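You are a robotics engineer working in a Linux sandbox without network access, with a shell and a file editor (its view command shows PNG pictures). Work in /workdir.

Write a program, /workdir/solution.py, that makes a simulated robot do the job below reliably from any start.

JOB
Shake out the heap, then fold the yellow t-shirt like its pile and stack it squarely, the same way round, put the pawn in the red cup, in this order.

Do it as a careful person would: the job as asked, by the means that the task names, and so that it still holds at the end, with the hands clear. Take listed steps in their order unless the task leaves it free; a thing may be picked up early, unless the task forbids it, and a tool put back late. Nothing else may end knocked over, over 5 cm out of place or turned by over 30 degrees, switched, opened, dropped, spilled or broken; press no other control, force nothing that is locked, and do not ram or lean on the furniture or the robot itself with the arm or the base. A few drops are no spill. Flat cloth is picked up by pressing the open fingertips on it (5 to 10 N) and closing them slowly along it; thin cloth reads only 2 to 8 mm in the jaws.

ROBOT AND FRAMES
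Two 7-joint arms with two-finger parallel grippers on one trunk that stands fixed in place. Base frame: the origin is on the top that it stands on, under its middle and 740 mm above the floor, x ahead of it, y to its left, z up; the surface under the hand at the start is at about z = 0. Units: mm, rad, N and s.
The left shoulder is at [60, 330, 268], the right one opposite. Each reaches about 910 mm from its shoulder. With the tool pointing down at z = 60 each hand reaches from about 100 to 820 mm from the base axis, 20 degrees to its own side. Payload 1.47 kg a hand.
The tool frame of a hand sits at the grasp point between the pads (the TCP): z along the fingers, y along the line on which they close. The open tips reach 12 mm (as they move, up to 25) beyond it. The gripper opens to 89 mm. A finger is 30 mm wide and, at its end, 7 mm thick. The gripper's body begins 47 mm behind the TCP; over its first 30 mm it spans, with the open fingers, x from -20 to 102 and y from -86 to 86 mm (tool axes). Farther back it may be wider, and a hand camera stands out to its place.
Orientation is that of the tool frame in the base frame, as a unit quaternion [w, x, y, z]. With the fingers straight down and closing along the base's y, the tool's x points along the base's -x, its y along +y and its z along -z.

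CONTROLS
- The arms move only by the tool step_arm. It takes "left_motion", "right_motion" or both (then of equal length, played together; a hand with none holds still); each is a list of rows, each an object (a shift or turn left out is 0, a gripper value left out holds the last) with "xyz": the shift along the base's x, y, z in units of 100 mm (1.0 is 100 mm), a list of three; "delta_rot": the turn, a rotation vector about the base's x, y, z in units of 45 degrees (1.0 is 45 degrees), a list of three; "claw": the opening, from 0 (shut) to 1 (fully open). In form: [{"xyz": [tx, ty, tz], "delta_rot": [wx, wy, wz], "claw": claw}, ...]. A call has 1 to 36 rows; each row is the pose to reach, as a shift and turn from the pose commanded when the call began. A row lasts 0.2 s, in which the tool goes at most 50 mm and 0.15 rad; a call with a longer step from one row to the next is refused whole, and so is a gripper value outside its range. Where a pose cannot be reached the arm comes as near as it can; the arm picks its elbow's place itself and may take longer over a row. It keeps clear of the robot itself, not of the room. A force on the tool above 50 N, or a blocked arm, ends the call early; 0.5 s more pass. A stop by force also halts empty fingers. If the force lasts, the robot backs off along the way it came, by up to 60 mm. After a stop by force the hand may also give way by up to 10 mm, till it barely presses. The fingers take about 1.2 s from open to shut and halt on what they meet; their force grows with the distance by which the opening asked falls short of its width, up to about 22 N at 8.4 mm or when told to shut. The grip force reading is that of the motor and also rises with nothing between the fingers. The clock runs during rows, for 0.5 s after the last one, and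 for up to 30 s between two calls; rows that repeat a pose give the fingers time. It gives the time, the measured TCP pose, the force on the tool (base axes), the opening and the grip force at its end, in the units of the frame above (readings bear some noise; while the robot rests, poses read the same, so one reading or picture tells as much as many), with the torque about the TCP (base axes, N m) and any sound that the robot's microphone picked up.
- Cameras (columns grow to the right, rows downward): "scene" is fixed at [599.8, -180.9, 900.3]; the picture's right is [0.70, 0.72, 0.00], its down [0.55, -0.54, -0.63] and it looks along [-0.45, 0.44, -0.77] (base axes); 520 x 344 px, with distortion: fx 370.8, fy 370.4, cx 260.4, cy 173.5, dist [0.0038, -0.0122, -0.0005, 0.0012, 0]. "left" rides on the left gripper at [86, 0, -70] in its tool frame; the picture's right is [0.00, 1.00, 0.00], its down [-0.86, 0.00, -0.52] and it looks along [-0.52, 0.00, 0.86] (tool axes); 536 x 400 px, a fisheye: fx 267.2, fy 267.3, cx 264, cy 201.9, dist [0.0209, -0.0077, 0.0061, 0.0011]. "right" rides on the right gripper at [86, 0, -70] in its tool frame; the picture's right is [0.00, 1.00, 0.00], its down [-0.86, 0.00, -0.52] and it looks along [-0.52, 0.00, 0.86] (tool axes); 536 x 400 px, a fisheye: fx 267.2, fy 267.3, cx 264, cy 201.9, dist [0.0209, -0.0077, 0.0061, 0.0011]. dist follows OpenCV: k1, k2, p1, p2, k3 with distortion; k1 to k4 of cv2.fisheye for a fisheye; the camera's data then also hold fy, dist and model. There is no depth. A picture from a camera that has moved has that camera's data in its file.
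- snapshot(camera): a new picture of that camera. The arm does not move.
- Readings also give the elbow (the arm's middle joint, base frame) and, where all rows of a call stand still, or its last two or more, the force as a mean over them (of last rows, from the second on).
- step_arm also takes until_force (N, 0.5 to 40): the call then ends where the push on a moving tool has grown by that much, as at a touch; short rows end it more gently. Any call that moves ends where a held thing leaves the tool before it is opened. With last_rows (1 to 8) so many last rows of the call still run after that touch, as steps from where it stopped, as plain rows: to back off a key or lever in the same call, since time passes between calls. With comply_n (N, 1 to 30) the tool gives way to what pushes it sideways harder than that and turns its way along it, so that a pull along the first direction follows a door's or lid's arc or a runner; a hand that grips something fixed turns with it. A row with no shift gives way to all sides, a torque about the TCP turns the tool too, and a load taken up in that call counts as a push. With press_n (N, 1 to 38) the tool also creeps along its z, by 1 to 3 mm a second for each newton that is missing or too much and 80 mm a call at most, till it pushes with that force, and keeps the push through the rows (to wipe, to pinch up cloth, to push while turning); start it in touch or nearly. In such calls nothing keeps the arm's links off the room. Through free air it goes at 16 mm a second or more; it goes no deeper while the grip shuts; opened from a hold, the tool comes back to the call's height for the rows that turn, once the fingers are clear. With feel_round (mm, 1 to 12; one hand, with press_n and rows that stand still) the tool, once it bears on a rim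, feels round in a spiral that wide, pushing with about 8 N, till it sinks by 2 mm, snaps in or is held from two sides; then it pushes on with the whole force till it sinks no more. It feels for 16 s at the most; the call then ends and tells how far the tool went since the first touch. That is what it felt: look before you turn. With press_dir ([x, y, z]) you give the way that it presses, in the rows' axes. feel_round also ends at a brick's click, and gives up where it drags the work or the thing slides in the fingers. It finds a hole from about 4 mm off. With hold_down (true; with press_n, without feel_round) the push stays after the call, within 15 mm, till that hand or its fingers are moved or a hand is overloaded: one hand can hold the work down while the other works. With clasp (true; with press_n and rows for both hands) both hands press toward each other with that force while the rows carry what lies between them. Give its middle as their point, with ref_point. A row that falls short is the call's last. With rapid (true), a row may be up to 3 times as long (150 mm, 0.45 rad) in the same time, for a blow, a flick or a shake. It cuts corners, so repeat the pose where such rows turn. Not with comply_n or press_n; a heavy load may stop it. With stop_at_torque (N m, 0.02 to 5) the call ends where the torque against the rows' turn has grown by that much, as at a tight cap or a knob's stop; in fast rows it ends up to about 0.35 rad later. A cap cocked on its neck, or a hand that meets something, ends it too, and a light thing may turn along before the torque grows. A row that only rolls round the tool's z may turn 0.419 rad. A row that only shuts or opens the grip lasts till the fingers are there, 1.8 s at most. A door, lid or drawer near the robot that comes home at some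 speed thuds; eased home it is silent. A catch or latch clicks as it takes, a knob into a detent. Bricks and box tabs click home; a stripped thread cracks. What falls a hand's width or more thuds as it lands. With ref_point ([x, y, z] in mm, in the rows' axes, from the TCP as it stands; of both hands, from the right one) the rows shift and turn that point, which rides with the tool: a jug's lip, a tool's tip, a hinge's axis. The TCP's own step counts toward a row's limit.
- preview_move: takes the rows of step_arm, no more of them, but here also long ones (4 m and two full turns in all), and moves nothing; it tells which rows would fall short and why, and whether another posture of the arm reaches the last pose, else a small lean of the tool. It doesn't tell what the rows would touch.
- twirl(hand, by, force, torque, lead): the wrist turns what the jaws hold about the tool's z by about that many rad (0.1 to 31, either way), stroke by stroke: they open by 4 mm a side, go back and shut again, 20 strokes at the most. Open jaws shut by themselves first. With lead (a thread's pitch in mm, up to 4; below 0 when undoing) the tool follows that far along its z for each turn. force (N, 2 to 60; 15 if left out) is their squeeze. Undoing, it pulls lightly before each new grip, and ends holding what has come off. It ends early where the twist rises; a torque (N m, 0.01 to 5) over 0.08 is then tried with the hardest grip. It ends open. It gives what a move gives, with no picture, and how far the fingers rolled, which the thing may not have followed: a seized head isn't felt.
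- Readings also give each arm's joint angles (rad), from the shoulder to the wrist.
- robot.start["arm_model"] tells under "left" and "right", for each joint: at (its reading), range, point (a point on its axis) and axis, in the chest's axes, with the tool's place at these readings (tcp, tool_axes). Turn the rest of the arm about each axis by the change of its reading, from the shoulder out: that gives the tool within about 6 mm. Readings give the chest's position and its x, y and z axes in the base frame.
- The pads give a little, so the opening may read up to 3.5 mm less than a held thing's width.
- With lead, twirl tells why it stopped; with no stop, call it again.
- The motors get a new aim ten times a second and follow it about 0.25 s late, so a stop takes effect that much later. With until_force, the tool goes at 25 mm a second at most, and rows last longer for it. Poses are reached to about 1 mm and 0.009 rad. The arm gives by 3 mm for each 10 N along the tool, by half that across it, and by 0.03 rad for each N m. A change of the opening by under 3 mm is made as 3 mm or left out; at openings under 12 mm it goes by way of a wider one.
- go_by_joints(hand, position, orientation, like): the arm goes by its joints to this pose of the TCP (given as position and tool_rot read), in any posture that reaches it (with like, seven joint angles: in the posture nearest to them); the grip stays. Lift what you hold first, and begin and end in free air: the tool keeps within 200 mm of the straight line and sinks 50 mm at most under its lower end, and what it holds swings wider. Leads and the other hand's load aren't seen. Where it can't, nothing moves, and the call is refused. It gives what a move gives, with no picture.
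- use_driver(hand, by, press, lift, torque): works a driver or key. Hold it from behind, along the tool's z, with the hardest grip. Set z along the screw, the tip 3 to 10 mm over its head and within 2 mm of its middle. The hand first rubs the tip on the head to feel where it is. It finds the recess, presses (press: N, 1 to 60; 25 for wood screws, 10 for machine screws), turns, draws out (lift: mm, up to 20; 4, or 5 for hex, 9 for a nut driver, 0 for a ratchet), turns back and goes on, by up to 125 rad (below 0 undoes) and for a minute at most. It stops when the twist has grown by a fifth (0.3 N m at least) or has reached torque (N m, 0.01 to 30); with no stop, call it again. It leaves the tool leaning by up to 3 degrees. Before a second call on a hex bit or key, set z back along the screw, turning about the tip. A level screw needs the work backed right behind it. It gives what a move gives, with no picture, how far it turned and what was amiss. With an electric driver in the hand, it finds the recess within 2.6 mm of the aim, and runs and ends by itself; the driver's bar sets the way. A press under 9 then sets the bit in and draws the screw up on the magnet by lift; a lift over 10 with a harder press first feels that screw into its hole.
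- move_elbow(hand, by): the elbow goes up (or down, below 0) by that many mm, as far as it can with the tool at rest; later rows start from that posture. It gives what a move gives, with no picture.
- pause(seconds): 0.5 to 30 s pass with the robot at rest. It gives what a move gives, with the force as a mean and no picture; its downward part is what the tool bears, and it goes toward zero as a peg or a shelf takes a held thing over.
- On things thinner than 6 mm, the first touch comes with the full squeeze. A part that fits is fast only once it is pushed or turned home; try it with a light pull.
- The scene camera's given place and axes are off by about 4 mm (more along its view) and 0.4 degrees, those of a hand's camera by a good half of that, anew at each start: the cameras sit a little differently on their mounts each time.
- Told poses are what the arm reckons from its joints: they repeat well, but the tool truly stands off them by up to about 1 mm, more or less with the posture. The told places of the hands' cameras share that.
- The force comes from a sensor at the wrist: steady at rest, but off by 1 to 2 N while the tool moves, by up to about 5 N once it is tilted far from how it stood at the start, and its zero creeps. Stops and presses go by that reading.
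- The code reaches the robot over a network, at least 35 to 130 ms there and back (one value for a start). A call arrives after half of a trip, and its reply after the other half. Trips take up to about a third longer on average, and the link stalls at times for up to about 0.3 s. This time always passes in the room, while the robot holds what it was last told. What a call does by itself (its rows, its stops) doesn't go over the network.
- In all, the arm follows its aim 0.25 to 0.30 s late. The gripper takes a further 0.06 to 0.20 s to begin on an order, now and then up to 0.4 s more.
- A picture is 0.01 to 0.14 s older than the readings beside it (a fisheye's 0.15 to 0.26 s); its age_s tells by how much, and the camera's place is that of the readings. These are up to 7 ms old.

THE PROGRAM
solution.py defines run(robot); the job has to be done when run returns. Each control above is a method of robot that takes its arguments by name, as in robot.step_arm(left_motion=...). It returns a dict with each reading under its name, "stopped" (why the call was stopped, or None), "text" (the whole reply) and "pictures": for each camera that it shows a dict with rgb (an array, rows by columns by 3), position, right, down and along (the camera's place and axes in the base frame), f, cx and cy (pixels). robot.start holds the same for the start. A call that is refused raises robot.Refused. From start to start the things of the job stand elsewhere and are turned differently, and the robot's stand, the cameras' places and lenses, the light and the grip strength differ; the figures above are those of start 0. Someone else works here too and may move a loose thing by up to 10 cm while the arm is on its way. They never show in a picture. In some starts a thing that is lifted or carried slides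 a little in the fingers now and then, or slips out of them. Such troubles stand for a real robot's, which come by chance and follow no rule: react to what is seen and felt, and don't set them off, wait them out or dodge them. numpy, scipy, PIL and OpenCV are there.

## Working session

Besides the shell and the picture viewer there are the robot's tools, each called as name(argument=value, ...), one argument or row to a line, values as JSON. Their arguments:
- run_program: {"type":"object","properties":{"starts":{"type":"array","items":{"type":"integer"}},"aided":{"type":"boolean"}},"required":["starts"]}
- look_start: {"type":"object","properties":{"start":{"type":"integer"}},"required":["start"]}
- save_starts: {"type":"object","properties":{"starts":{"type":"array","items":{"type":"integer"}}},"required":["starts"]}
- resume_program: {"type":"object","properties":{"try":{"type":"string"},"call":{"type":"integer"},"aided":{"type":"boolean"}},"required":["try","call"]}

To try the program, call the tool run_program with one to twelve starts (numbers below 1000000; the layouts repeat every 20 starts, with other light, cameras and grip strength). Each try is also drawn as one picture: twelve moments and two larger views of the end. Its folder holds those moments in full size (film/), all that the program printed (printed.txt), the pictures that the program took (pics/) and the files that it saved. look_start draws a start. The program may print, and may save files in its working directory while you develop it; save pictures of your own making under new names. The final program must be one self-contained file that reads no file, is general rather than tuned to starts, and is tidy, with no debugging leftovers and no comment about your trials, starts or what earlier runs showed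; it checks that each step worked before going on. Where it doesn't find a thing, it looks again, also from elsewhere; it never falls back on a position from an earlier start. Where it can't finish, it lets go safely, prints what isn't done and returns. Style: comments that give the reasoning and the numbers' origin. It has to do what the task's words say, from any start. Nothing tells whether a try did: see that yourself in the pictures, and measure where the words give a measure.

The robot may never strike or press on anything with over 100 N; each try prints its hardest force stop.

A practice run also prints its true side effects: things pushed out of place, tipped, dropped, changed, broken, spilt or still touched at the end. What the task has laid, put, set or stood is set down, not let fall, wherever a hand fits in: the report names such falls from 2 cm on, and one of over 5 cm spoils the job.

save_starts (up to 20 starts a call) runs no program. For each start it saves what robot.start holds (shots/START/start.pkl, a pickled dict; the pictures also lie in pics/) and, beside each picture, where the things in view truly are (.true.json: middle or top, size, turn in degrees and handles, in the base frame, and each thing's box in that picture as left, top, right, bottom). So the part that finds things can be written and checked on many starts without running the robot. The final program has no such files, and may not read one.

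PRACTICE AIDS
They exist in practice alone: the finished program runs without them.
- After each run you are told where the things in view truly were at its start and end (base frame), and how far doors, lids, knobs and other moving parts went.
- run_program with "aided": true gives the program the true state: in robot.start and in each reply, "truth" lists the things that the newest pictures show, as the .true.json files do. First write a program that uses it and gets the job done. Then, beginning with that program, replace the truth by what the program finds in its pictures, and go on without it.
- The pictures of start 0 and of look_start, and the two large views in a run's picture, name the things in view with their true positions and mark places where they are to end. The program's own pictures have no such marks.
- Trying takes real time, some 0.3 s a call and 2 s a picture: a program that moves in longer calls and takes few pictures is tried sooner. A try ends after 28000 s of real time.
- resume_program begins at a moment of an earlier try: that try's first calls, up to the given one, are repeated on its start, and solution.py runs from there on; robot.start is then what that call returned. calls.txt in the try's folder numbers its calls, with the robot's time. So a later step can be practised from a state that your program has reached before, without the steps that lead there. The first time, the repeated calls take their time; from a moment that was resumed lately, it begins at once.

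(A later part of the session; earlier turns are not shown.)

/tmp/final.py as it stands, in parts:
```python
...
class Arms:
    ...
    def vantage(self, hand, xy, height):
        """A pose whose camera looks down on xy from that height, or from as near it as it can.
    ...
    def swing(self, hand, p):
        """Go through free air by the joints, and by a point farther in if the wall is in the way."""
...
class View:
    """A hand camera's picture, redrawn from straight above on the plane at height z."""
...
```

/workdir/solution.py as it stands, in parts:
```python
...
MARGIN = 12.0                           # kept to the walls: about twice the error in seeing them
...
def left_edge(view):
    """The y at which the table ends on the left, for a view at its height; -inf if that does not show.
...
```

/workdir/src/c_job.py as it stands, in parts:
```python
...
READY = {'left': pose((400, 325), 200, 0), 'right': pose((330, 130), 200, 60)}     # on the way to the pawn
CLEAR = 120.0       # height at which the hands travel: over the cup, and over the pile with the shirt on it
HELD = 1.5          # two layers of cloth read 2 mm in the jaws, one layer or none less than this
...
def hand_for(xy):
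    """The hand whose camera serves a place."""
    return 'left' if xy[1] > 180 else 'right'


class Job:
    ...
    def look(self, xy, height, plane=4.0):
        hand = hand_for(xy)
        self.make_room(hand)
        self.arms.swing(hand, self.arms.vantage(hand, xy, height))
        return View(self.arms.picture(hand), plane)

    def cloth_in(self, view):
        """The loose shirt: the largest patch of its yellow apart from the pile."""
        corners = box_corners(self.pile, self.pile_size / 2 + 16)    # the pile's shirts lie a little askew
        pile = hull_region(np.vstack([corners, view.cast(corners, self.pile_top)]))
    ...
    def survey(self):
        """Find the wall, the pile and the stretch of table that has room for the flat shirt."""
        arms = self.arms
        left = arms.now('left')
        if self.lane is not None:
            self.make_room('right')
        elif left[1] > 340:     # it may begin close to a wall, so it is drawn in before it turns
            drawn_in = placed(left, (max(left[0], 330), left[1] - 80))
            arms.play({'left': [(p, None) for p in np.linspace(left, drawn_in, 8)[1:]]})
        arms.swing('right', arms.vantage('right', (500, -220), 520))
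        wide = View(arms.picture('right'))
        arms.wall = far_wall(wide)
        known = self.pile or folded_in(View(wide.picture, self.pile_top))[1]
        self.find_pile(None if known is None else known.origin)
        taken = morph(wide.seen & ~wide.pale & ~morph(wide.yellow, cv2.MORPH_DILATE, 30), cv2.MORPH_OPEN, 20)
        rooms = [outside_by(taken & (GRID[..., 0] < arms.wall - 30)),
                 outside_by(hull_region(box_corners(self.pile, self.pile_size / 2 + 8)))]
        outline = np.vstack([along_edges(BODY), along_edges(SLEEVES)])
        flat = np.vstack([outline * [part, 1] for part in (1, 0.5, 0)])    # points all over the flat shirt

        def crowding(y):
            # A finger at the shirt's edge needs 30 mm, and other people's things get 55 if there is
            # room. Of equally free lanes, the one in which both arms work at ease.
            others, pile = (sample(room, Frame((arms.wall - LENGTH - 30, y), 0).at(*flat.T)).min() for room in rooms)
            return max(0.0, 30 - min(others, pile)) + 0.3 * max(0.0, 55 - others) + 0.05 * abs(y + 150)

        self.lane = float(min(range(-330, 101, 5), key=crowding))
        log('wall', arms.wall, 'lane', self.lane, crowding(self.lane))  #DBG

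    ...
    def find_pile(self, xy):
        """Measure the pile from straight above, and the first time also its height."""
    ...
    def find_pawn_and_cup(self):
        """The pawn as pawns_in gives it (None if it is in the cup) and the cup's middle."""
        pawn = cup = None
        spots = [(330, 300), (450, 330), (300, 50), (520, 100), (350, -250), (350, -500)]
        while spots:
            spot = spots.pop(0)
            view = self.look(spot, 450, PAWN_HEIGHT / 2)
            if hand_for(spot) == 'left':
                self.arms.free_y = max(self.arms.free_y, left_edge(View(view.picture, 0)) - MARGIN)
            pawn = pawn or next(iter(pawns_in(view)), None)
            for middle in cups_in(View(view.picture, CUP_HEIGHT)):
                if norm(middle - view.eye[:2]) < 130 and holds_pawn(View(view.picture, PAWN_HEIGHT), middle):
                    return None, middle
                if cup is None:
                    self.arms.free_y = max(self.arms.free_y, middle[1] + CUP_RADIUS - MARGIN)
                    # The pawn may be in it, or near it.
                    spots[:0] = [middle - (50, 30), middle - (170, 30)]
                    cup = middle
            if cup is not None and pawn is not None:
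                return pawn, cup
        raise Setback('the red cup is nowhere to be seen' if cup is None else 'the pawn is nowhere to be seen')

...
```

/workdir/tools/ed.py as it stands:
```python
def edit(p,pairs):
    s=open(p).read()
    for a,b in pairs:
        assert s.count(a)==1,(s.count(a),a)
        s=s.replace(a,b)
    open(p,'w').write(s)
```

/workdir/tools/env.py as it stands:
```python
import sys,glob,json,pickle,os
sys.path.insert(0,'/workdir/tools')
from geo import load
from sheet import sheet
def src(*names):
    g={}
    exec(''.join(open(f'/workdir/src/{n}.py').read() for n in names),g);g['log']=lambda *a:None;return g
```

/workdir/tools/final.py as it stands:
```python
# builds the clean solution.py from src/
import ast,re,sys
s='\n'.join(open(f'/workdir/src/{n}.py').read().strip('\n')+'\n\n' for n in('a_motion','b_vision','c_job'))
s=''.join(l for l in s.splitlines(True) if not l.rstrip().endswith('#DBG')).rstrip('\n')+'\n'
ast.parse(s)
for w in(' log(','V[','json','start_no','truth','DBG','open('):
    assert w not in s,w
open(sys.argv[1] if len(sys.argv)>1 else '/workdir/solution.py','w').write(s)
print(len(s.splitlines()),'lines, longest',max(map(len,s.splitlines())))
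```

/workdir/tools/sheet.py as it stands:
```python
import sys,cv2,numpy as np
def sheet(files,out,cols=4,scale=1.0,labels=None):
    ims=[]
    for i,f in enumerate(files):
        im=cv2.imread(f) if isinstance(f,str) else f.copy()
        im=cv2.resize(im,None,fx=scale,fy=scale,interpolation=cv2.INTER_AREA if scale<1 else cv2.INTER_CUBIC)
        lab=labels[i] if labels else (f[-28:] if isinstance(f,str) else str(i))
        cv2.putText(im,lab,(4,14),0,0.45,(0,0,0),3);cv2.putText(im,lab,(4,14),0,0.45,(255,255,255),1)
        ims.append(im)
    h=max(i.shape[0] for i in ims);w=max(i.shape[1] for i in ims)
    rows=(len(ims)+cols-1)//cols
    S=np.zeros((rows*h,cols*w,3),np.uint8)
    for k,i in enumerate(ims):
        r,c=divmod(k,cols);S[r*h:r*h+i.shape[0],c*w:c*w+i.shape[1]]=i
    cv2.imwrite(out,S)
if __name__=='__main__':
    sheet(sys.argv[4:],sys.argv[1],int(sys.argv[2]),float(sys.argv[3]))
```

```bash
cd /workdir; python3 - <<'E'
import sys;sys.path.insert(0,'tools')
from ed import edit
edit('src/c_job.py',[
("""        self.arms.swing(hand, self.arms.vantage(hand, xy, height))
        return View(self.arms.picture(hand), plane)
""","""        self.arms.swing(hand, self.arms.vantage(hand, xy, height))
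        picture = self.arms.picture(hand)
        if hand == 'left':
            self.arms.free_y = max(self.arms.free_y, left_edge(View(picture, 0)) - MARGIN)
        return View(picture, plane)
"""),
("""            if hand_for(spot) == 'left':
                self.arms.free_y = max(self.arms.free_y, left_edge(View(view.picture, 0)) - MARGIN)
""",""),
("""        self.find_pile(None if known is None else known.origin)
""","""        self.find_pile(None if known is None else known.origin)
        if hand_for(self.pile.origin) == 'left':
            self.look(LOOKOUT, 450)     # the left arm will need the room up to the wall
"""),
("spots = [(330, 300), (450, 330), (300, 50), (520, 100)","spots = [LOOKOUT, (450, 330), (300, 50), (520, 100)"),
("""CLEAR = 120.0 ""","""LOOKOUT = (330, 300)    # straight ahead of the left shoulder, from where its camera sees that end of the table
CLEAR = 120.0 """),
])
E
python3 tools/final.py; cp solution.py dev/final_043.py
```

```text
1607 lines, longest 120
```

run_program(
  starts=[240,121,122,124,126,129,130,136,140,143,149,153],
)

```text
start 240: the program ran to its end; ended at 650 s after 325 calls; force stops 0; side effects: none; picture: runs/043_start240/film.png
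truly, at the start (base frame, mm): yellow t-shirt middle [369.0, 13.0, 35.0], its own corners (two of the hem, then the upper outer ends) [[468.0, 31.0, 2.0], [381.0, 50.0, 2.0], [291.0, 76.0, 6.0], [407.0, -79.0, 1.0]], the middle of its top edge [273.0, -24.0, 8.0], 22% lying open; pawn middle [217.0, 608.0, 23.0], turned -74.0 degrees; red cup middle [342.0, 625.0, 29.0], turned -106.0 degrees; folded yellow t-shirt middle [399.0, 292.0, 30.0], turned -66.0 degrees; folded yellow t-shirt middle [396.0, 287.0, 10.0], turned -69.0 degrees
truly, at the end (base frame, mm): yellow t-shirt middle [398.0, 287.0, 53.0], its own corners (two of the hem, then the upper outer ends) [[474.0, 359.0, 51.0], [498.0, 307.0, 53.0], [449.0, 273.0, 54.0], [387.0, 304.0, 45.0]], the middle of its top edge [475.0, 327.0, 48.0], 28% lying open; pawn middle [345.0, 626.0, 27.0], turned -89.0 degrees; red cup middle [342.0, 625.0, 29.0], turned -106.0 degrees; folded green shorts middle [296.0, -337.0, 23.0], turned -89.0 degrees; reel holder middle [310.0, -500.0, 22.0], turned 0.0 degrees; black cord reel middle [402.0, -580.0, 21.0], turned -90.0 degrees; folded green shorts middle [283.0, -347.0, 7.0], turned -91.0 degrees; red cord reel middle [341.0, -580.0, 21.0], turned -90.0 degrees; folded yellow t-shirt middle [395.0, 293.0, 30.0], turned -66.0 degrees; orange cord reel middle [279.0, -580.0, 21.0], turned -90.0 degrees; green shorts middle [575.0, -591.0, 22.0], its own corners (two of the hem, then the upper outer ends) [[552.0, -647.0, 2.0], [557.0, -538.0, 1.0], [580.0, -544.0, 15.0], [602.0, -552.0, 1.0]], the middle of its top edge [560.0, -505.0, 24.0], 28% lying open; folded yellow t-shirt middle [392.0, 287.0, 10.0], turned -69.0 degrees; white cord reel middle [218.0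, -580.0, 21.0], turned -90.0 degrees

start 121: the program ran to its end; ended at 320 s after 168 calls; force stops 0; side effects: none; picture: runs/043_start121/film.png
truly, at the start (base frame, mm): yellow t-shirt middle [319.0, -237.0, 35.0], its own corners (two of the hem, then the upper outer ends) [[418.0, -219.0, 2.0], [331.0, -200.0, 2.0], [241.0, -174.0, 6.0], [357.0, -329.0, 1.0]], the middle of its top edge [223.0, -274.0, 8.0], 22% lying open; pawn middle [277.0, 366.0, 23.0], turned -62.0 degrees; red cup middle [367.0, 284.0, 29.0], turned -105.0 degrees; folded yellow t-shirt middle [211.0, 98.0, 30.0], turned -102.0 degrees; folded yellow t-shirt middle [202.0, 92.0, 10.0], turned -104.0 degrees
truly, at the end (base frame, mm): yellow t-shirt middle [198.0, 99.0, 54.0], its own corners (two of the hem, then the upper outer ends) [[303.0, 117.0, 54.0], [282.0, 51.0, 52.0], [174.0, 57.0, 60.0], [227.0, 157.0, 49.0]], the middle of its top edge [288.0, 81.0, 59.0], 27% lying open; pawn middle [368.0, 289.0, 27.0], turned -76.0 degrees; red cup middle [367.0, 284.0, 29.0], turned -105.0 degrees; folded yellow t-shirt middle [211.0, 98.0, 30.0], turned -102.0 degrees; folded yellow t-shirt middle [202.0, 92.0, 10.0], turned -104.0 degrees

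start 122: the program ran to its end; ended at 284 s after 148 calls; force stops 0; side effects: none; picture: runs/043_start122/film.png
truly, at the start (base frame, mm): yellow t-shirt middle [321.0, -243.0, 35.0], its own corners (two of the hem, then the upper outer ends) [[222.0, -261.0, 2.0], [309.0, -280.0, 2.0], [399.0, -306.0, 6.0], [283.0, -151.0, 1.0]], the middle of its top edge [417.0, -206.0, 8.0], 23% lying open; pawn middle [201.0, 314.0, 23.0], turned -117.0 degrees; red cup middle [409.0, 218.0, 29.0], turned -91.0 degrees; folded yellow t-shirt middle [230.0, 102.0, 30.0], turned -100.0 degrees; folded yellow t-shirt middle [222.0, 96.0, 10.0], turned -103.0 degrees
truly, at the end (base frame, mm): yellow t-shirt middle [219.0, 109.0, 54.0], its own corners (two of the hem, then the upper outer ends) [[322.0, 116.0, 58.0], [307.0, 63.0, 52.0], [219.0, 61.0, 49.0], [209.0, 155.0, 56.0]], the middle of its top edge [306.0, 84.0, 54.0], 27% lying open; pawn middle [407.0, 216.0, 27.0], turned 168.0 degrees; red cup middle [409.0, 218.0, 29.0], turned -91.0 degrees; folded yellow t-shirt middle [230.0, 102.0, 30.0], turned -100.0 degrees

start 124: the program ran to its end; ended at 277 s after 146 calls; force stops 0; side effects: none; picture: runs/043_start124/film.png
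truly, at the start (base frame, mm): yellow t-shirt middle [371.0, -193.0, 35.0], its own corners (two of the hem, then the upper outer ends) [[272.0, -211.0, 2.0], [359.0, -230.0, 2.0], [449.0, -256.0, 6.0], [333.0, -101.0, 1.0]], the middle of its top edge [467.0, -156.0, 8.0], 23% lying open; pawn middle [201.0, 392.0, 23.0], turned -56.0 degrees; red cup middle [322.0, 367.0, 29.0], turned -107.0 degrees; folded yellow t-shirt middle [428.0, 140.0, 30.0], turned -105.0 degrees; folded yellow t-shirt middle [418.0, 134.0, 10.0], turned -108.0 degrees
truly, at the end (base frame, mm): yellow t-shirt middle [415.0, 140.0, 55.0], its own corners (two of the hem, then the upper outer ends) [[513.0, 155.0, 53.0], [502.0, 80.0, 56.0], [408.0, 90.0, 49.0], [409.0, 183.0, 60.0]], the middle of its top edge [493.0, 118.0, 67.0], 28% lying open; pawn middle [322.0, 374.0, 27.0], turned -116.0 degrees; red cup middle [322.0, 367.0, 29.0], turned -107.0 degrees; folded yellow t-shirt middle [428.0, 140.0, 30.0], turned -105.0 degrees; folded yellow t-shirt middle [418.0, 134.0, 10.0], turned -108.0 degrees

start 126: the program ran to its end; ended at 323 s after 170 calls; force stops 0; side effects: none; picture: runs/043_start126/film.png
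truly, at the start (base frame, mm): yellow t-shirt middle [371.0, 7.0, 35.0], its own corners (two of the hem, then the upper outer ends) [[272.0, -11.0, 2.0], [359.0, -30.0, 2.0], [449.0, -56.0, 6.0], [333.0, 99.0, 1.0]], the middle of its top edge [467.0, 44.0, 8.0], 23% lying open; pawn middle [183.0, 604.0, 23.0], turned -109.0 degrees; red cup middle [457.0, 555.0, 29.0], turned -122.0 degrees; folded yellow t-shirt middle [391.0, 278.0, 30.0], turned -68.0 degrees; folded yellow t-shirt middle [387.0, 273.0, 10.0], turned -71.0 degrees
truly, at the end (base frame, mm): yellow t-shirt middle [400.0, 280.0, 54.0], its own corners (two of the hem, then the upper outer ends) [[475.0, 319.0, 49.0], [498.0, 279.0, 52.0], [435.0, 233.0, 50.0], [373.0, 311.0, 50.0]], the middle of its top edge [482.0, 298.0, 57.0], 26% lying open; pawn middle [456.0, 554.0, 27.0], turned -141.0 degrees; red cup middle [457.0, 555.0, 29.0], turned -122.0 degrees; folded yellow t-shirt middle [391.0, 278.0, 30.0], turned -68.0 degrees; folded green shorts middle [296.0, -337.0, 23.0], turned -89.0 degrees; folded yellow t-shirt middle [387.0, 273.0, 10.0], turned -71.0 degrees; reel holder middle [310.0, -500.0, 22.0], turned 0.0 degrees; black cord reel middle [402.0, -580.0, 21.0], turned -90.0 degrees; folded green shorts middle [283.0, -347.0, 7.0], turned -91.0 degrees; red cord reel middle [341.0, -580.0, 21.0], turned -90.0 degrees; orange cord reel middle [279.0, -580.0, 21.0], turned -90.0 degrees; green shorts middle [574.0, -591.0, 22.0], its own corners (two of the hem, then the upper outer ends) [[551.0, -647.0, 2.0], [557.0, -539.0, 1.0], [580.0, -544.0, 15.0], [602.0, -552.0, 1.0]], the middle of its top edge [559.0, -505.0, 24.0], 28% lying open; white cord reel middle [217.0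, -580.0, 21.0], turned -90.0 degrees

start 129: the program ran to its end; ended at 401 s after 194 calls; force stops 0; side effects: none; picture: runs/043_start129/film.png
truly, at the start (base frame, mm): yellow t-shirt middle [371.0, -193.0, 35.0], its own corners (two of the hem, then the upper outer ends) [[272.0, -211.0, 2.0], [359.0, -230.0, 2.0], [449.0, -256.0, 6.0], [333.0, -101.0, 1.0]], the middle of its top edge [467.0, -156.0, 8.0], 23% lying open; pawn middle [186.0, 430.0, 23.0], turned -53.0 degrees; red cup middle [319.0, 421.0, 29.0], turned -99.0 degrees; folded yellow t-shirt middle [308.0, 105.0, 30.0], turned -103.0 degrees; folded yellow t-shirt middle [298.0, 99.0, 10.0], turned -106.0 degrees
truly, at the end (base frame, mm): yellow t-shirt middle [291.0, 110.0, 56.0], its own corners (two of the hem, then the upper outer ends) [[371.0, 129.0, 58.0], [372.0, 59.0, 55.0], [266.0, 65.0, 49.0], [302.0, 163.0, 59.0]], the middle of its top edge [378.0, 98.0, 58.0], 27% lying open; pawn middle [320.0, 430.0, 27.0], turned -114.0 degrees; red cup middle [318.0, 420.0, 29.0], turned -99.0 degrees; folded yellow t-shirt middle [308.0, 105.0, 30.0], turned -103.0 degrees; folded yellow t-shirt middle [298.0, 99.0, 10.0], turned -106.0 degrees

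start 130: the program ran to its end; ended at 327 s after 172 calls; force stops 0; side effects: none; picture: runs/043_start130/film.png
truly, at the start (base frame, mm): yellow t-shirt middle [319.0, -237.0, 35.0], its own corners (two of the hem, then the upper outer ends) [[418.0, -219.0, 2.0], [331.0, -200.0, 2.0], [241.0, -174.0, 6.0], [357.0, -329.0, 1.0]], the middle of its top edge [223.0, -274.0, 8.0], 22% lying open; pawn middle [170.0, 366.0, 23.0], turned -97.0 degrees; red cup middle [354.0, 343.0, 29.0], turned -96.0 degrees; folded yellow t-shirt middle [350.0, 10.0, 30.0], turned -99.0 degrees; folded yellow t-shirt middle [342.0, 4.0, 10.0], turned -101.0 degrees
truly, at the end (base frame, mm): yellow t-shirt middle [331.0, 9.0, 56.0], its own corners (two of the hem, then the upper outer ends) [[422.0, 29.0, 59.0], [388.0, -63.0, 58.0], [340.0, -46.0, 51.0], [324.0, 46.0, 53.0]], the middle of its top edge [423.0, -13.0, 67.0], 26% lying open; pawn middle [349.0, 351.0, 27.0], turned -141.0 degrees; red cup middle [354.0, 343.0, 29.0], turned -96.0 degrees; folded yellow t-shirt middle [350.0, 10.0, 30.0], turned -98.0 degrees; folded yellow t-shirt middle [342.0, 4.0, 10.0], turned -101.0 degrees

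start 136: the program ran to its end; ended at 295 s after 152 calls; force stops 0; side effects: none; picture: runs/043_start136/film.png
truly, at the start (base frame, mm): yellow t-shirt middle [371.0, 7.0, 35.0], its own corners (two of the hem, then the upper outer ends) [[272.0, -11.0, 2.0], [359.0, -30.0, 2.0], [449.0, -56.0, 6.0], [333.0, 99.0, 1.0]], the middle of its top edge [467.0, 44.0, 8.0], 23% lying open; pawn middle [173.0, 604.0, 23.0], turned -95.0 degrees; red cup middle [342.0, 578.0, 29.0], turned -69.0 degrees; folded yellow t-shirt middle [396.0, 312.0, 30.0], turned -97.0 degrees; folded yellow t-shirt middle [389.0, 305.0, 10.0], turned -100.0 degrees
truly, at the end (base frame, mm): yellow t-shirt middle [390.0, 312.0, 54.0], its own corners (two of the hem, then the upper outer ends) [[490.0, 339.0, 50.0], [477.0, 252.0, 51.0], [390.0, 256.0, 50.0], [363.0, 346.0, 53.0]], the middle of its top edge [479.0, 314.0, 50.0], 27% lying open; pawn middle [345.0, 580.0, 27.0], turned -109.0 degrees; red cup middle [342.0, 578.0, 29.0], turned -69.0 degrees; folded yellow t-shirt middle [397.0, 312.0, 30.0], turned -97.0 degrees; folded yellow t-shirt middle [389.0, 305.0, 10.0], turned -100.0 degrees; folded green shorts middle [296.0, -337.0, 23.0], turned -89.0 degrees; reel holder middle [310.0, -500.0, 22.0], turned 0.0 degrees; folded green shorts middle [283.0, -347.0, 7.0], turned -91.0 degrees; black cord reel middle [402.0, -580.0, 21.0], turned -90.0 degrees; red cord reel middle [341.0, -580.0, 21.0], turned -90.0 degrees; orange cord reel middle [279.0, -580.0, 21.0], turned -90.0 degrees; green shorts middle [574.0, -591.0, 22.0], its own corners (two of the hem, then the upper outer ends) [[551.0, -647.0, 2.0], [557.0, -539.0, 1.0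], [580.0, -544.0, 15.0], [602.0, -552.0, 1.0]], the middle of its top edge [559.0, -505.0, 24.0], 28% lying open; white cord reel middle [217.0, -580.0, 21.0], turned -90.0 degrees

start 140: the program ran to its end; ended at 335 s after 173 calls; force stops 0; side effects: none; picture: runs/043_start140/film.png
truly, at the start (base frame, mm): yellow t-shirt middle [369.0, 13.0, 35.0], its own corners (two of the hem, then the upper outer ends) [[468.0, 31.0, 2.0], [381.0, 50.0, 2.0], [291.0, 76.0, 6.0], [407.0, -79.0, 1.0]], the middle of its top edge [273.0, -24.0, 8.0], 22% lying open; pawn middle [217.0, 608.0, 23.0], turned -74.0 degrees; red cup middle [342.0, 625.0, 29.0], turned -106.0 degrees; folded yellow t-shirt middle [399.0, 292.0, 30.0], turned -66.0 degrees; folded yellow t-shirt middle [396.0, 287.0, 10.0], turned -69.0 degrees
truly, at the end (base frame, mm): yellow t-shirt middle [402.0, 293.0, 55.0], its own corners (two of the hem, then the upper outer ends) [[472.0, 355.0, 53.0], [499.0, 307.0, 52.0], [433.0, 248.0, 55.0], [383.0, 319.0, 53.0]], the middle of its top edge [484.0, 334.0, 57.0], 27% lying open; pawn middle [341.0, 625.0, 27.0], turned -90.0 degrees; red cup middle [342.0, 625.0, 29.0], turned -106.0 degrees; folded green shorts middle [296.0, -337.0, 23.0], turned -89.0 degrees; reel holder middle [310.0, -500.0, 22.0], turned 0.0 degrees; folded green shorts middle [283.0, -347.0, 7.0], turned -91.0 degrees; black cord reel middle [402.0, -580.0, 21.0], turned -90.0 degrees; red cord reel middle [341.0, -580.0, 21.0], turned -90.0 degrees; folded yellow t-shirt middle [399.0, 292.0, 30.0], turned -66.0 degrees; orange cord reel middle [279.0, -580.0, 21.0], turned -90.0 degrees; green shorts middle [575.0, -591.0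, 22.0], its own corners (two of the hem, then the upper outer ends) [[552.0, -647.0, 2.0], [557.0, -538.0, 1.0], [580.0, -544.0, 15.0], [602.0, -552.0, 1.0]], the middle of its top edge [560.0, -505.0, 24.0], 28% lying open; folded yellow t-shirt middle [396.0, 287.0, 10.0], turned -69.0 degrees; white cord reel middle [218.0, -580.0, 21.0], turned -90.0 degrees

start 143: the program ran to its end; ended at 318 s after 168 calls; force stops 0; side effects: none; picture: runs/043_start143/film.png
truly, at the start (base frame, mm): yellow t-shirt middle [369.0, -187.0, 35.0], its own corners (two of the hem, then the upper outer ends) [[468.0, -169.0, 2.0], [381.0, -150.0, 2.0], [291.0, -124.0, 6.0], [407.0, -279.0, 1.0]], the middle of its top edge [273.0, -224.0, 8.0], 22% lying open; pawn middle [210.0, 421.0, 23.0], turned -114.0 degrees; red cup middle [336.0, 450.0, 29.0], turned -84.0 degrees; folded yellow t-shirt middle [402.0, 108.0, 30.0], turned -81.0 degrees; folded yellow t-shirt middle [397.0, 104.0, 10.0], turned -84.0 degrees
truly, at the end (base frame, mm): yellow t-shirt middle [394.0, 104.0, 54.0], its own corners (two of the hem, then the upper outer ends) [[487.0, 150.0, 55.0], [495.0, 85.0, 57.0], [412.0, 42.0, 50.0], [386.0, 145.0, 60.0]], the middle of its top edge [479.0, 123.0, 51.0], 27% lying open; pawn middle [331.0, 452.0, 27.0], turned -129.0 degrees; red cup middle [336.0, 450.0, 29.0], turned -84.0 degrees; folded green shorts middle [296.0, -537.0, 23.0], turned -89.0 degrees; folded green shorts middle [283.0, -547.0, 7.0], turned -91.0 degrees; folded yellow t-shirt middle [402.0, 108.0, 30.0], turned -81.0 degrees; folded yellow t-shirt middle [397.0, 104.0, 10.0], turned -84.0 degrees

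start 149: the program ran to its end; ended at 277 s after 148 calls; force stops 0; side effects: none; picture: runs/043_start149/film.png
truly, at the start (base frame, mm): yellow t-shirt middle [371.0, -193.0, 35.0], its own corners (two of the hem, then the upper outer ends) [[272.0, -211.0, 2.0], [359.0, -230.0, 2.0], [449.0, -256.0, 6.0], [333.0, -101.0, 1.0]], the middle of its top edge [467.0, -156.0, 8.0], 23% lying open; pawn middle [186.0, 430.0, 23.0], turned -53.0 degrees; red cup middle [319.0, 421.0, 29.0], turned -99.0 degrees; folded yellow t-shirt middle [308.0, 105.0, 30.0], turned -103.0 degrees; folded yellow t-shirt middle [298.0, 99.0, 10.0], turned -106.0 degrees
truly, at the end (base frame, mm): yellow t-shirt middle [317.0, 100.0, 55.0], its own corners (two of the hem, then the upper outer ends) [[423.0, 106.0, 53.0], [398.0, 48.0, 54.0], [314.0, 36.0, 51.0], [317.0, 133.0, 58.0]], the middle of its top edge [400.0, 72.0, 56.0], 26% lying open; pawn middle [323.0, 429.0, 27.0], turned -114.0 degrees; red cup middle [319.0, 419.0, 29.0], turned -99.0 degrees; folded yellow t-shirt middle [308.0, 105.0, 30.0], turned -103.0 degrees; folded yellow t-shirt middle [298.0, 99.0, 10.0], turned -106.0 degrees

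start 153: the program ran to its end; ended at 343 s after 177 calls; force stops 0; side effects: none; picture: runs/043_start153/film.png
truly, at the start (base frame, mm): yellow t-shirt middle [319.0, -237.0, 35.0], its own corners (two of the hem, then the upper outer ends) [[418.0, -219.0, 2.0], [331.0, -200.0, 2.0], [241.0, -174.0, 6.0], [357.0, -329.0, 1.0]], the middle of its top edge [223.0, -274.0, 8.0], 22% lying open; pawn middle [186.0, 369.0, 23.0], turned -70.0 degrees; red cup middle [410.0, 235.0, 29.0], turned -85.0 degrees; folded yellow t-shirt middle [319.0, -10.0, 30.0], turned -64.0 degrees; folded yellow t-shirt middle [316.0, -17.0, 10.0], turned -67.0 degrees
truly, at the end (base frame, mm): yellow t-shirt middle [309.0, -19.0, 54.0], its own corners (two of the hem, then the upper outer ends) [[377.0, 44.0, 49.0], [405.0, -4.0, 58.0], [317.0, -66.0, 60.0], [305.0, 17.0, 50.0]], the middle of its top edge [385.0, 25.0, 51.0], 27% lying open; pawn middle [411.0, 236.0, 27.0], turned -160.0 degrees; red cup middle [410.0, 235.0, 29.0], turned -85.0 degrees; folded yellow t-shirt middle [319.0, -10.0, 30.0], turned -64.0 degrees; folded yellow t-shirt middle [316.0, -17.0, 10.0], turned -67.0 degrees
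```

```bash
cd /workdir && ls runs | tail -20 && cat tools/judge.py | head -60 && diff solution.py dev/final_043.py && echo same
```

```text
042_start263
042_start269
042_start270
042_start271
042_start272
042_start275
042_start278
042_start290
043_start121
043_start122
043_start124
043_start126
043_start129
043_start130
043_start136
043_start140
043_start143
043_start149
043_start153
043_start240
# judge.py out dirs... : the last picture from above the pile, redrawn in the true pile frame, with measures
import sys,glob,json,cv2,numpy as np;sys.path.insert(0,'/workdir/tools')
from sheet import sheet
from geo import load
from env import src
g=src('a_motion','b_vision');globals().update({k:v for k,v in g.items() if not k.startswith('__')})
def pile_of(n):
    for f in glob.glob(f'/workdir/shots/{n%20}/**/*.true.json',recursive=True):
        j=json.load(open(f));j=j if isinstance(j,list) else next(v for v in j.values() if isinstance(v,list))
        c=[x for x in j if x['name'].startswith('folded y')]
        if c:
            P=max(c,key=lambda x:x['centre'][2])
            if P['centre'][2]>20: return Frame(P['centre'],P['yaw']+90)
ims=[];names=[];S=1.4;H=140;Z=62
for d in sys.argv[2:]:
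    d,*o=d.split(':');F=pile_of(int(d.split('start')[1])) if not o else Frame([float(x) for x in o[:2]],float(o[2])+90)
    for f in sorted(glob.glob(d+'/pics/*.png'))[::-1]:
        p=load(f)
        if p['model']=='fisheye' and abs(p['position'][2]-400)<6 and norm(p['position'][:2]-F.origin)<170: break
    else: print(d,'no picture');continue
    v=View(p,Z);cl=morph(ndimage.binary_fill_holes(v.yellow),cv2.MORPH_OPEN,4)
    st=next(q for q in blobs(cl,5000) if q[near(F.origin,30)].any());L=F.local(GRID[st])
    k=[k for k in v.kites() if norm(k.origin-F.origin)<70]
    lo,hi=np.percentile(L,0.3,0),np.percentile(L,99.7,0)
    print(d[5:],f[-13:-4],'u',lo[0].round(),hi[0].round(),'v',lo[1].round(),hi[1].round(),'size',(hi-lo).round(),'kite',F.local(k[0].origin).round() if k else None,round(wrap(k[0].angle-F.angle)) if k else '')
    kk=np.arange(-H,H,1/S);u,w=np.meshgrid(-kk,-kk)
    im=cv2.remap(cv2.imread(f),project(p,np.dstack([F.at(u,w),np.full(u.shape,Z)])).astype(np.float32),None,cv2.INTER_CUBIC)
    px=lambda q:tuple(((H-np.array(q))*S).astype(int).tolist())
    cv2.rectangle(im,px((90,99.5)),px((-90,-99.5)),(255,0,0),1);cv2.rectangle(im,px((115,124.5)),px((-115,-124.5)),(0,0,255),1)
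    ims.append(im);names.append(d[5:])
sheet(ims,sys.argv[1],4,1,names)
same
```

```bash
cd /workdir && python3 tools/judge.py view/j.png runs/043_start1* runs/043_start240:395:293:-66
```

```text
043_start121 181_right u -83.0 81.0 v -101.0 80.0 size [165. 181.] kite [  5. -13.] -3
043_start122 159_right u -76.0 92.0 v -95.0 86.0 size [168. 181.] kite [ 11. -11.] -7
043_start124 156_right u -88.0 83.0 v -98.0 80.0 size [172. 178.] kite [ -2. -11.] 2
043_start126 /185_left u -86.0 85.0 v -80.0 105.0 size [172. 185.] kite [-4. 19.] -1
043_start129 212_right u -87.0 90.0 v -95.0 81.0 size [177. 176.] kite [ 10. -18.] 2
043_start130 184_right u -91.0 83.0 v -106.0 77.0 size [174. 183.] kite [ -5. -20.] -2
043_start136 /165_left u -85.0 83.0 v -87.0 91.0 size [168. 178.] kite [6. 4.] -1
043_start140 /190_left u -84.0 83.0 v -84.0 100.0 size [167. 184.] kite [3. 6.] 3
043_start143 183_right u -87.0 76.0 v -90.0 90.0 size [162. 180.] kite [ 5. -5.] 1
043_start149 159_right u -89.0 84.0 v -87.0 103.0 size [173. 191.] kite [2. 5.] -6
043_start153 192_right u -85.0 74.0 v -97.0 83.0 size [159. 181.] kite [  1. -16.] 1
043_start240 /355_left u -89.0 74.0 v -85.0 98.0 size [163. 183.] kite [-9.  1.] 5
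```

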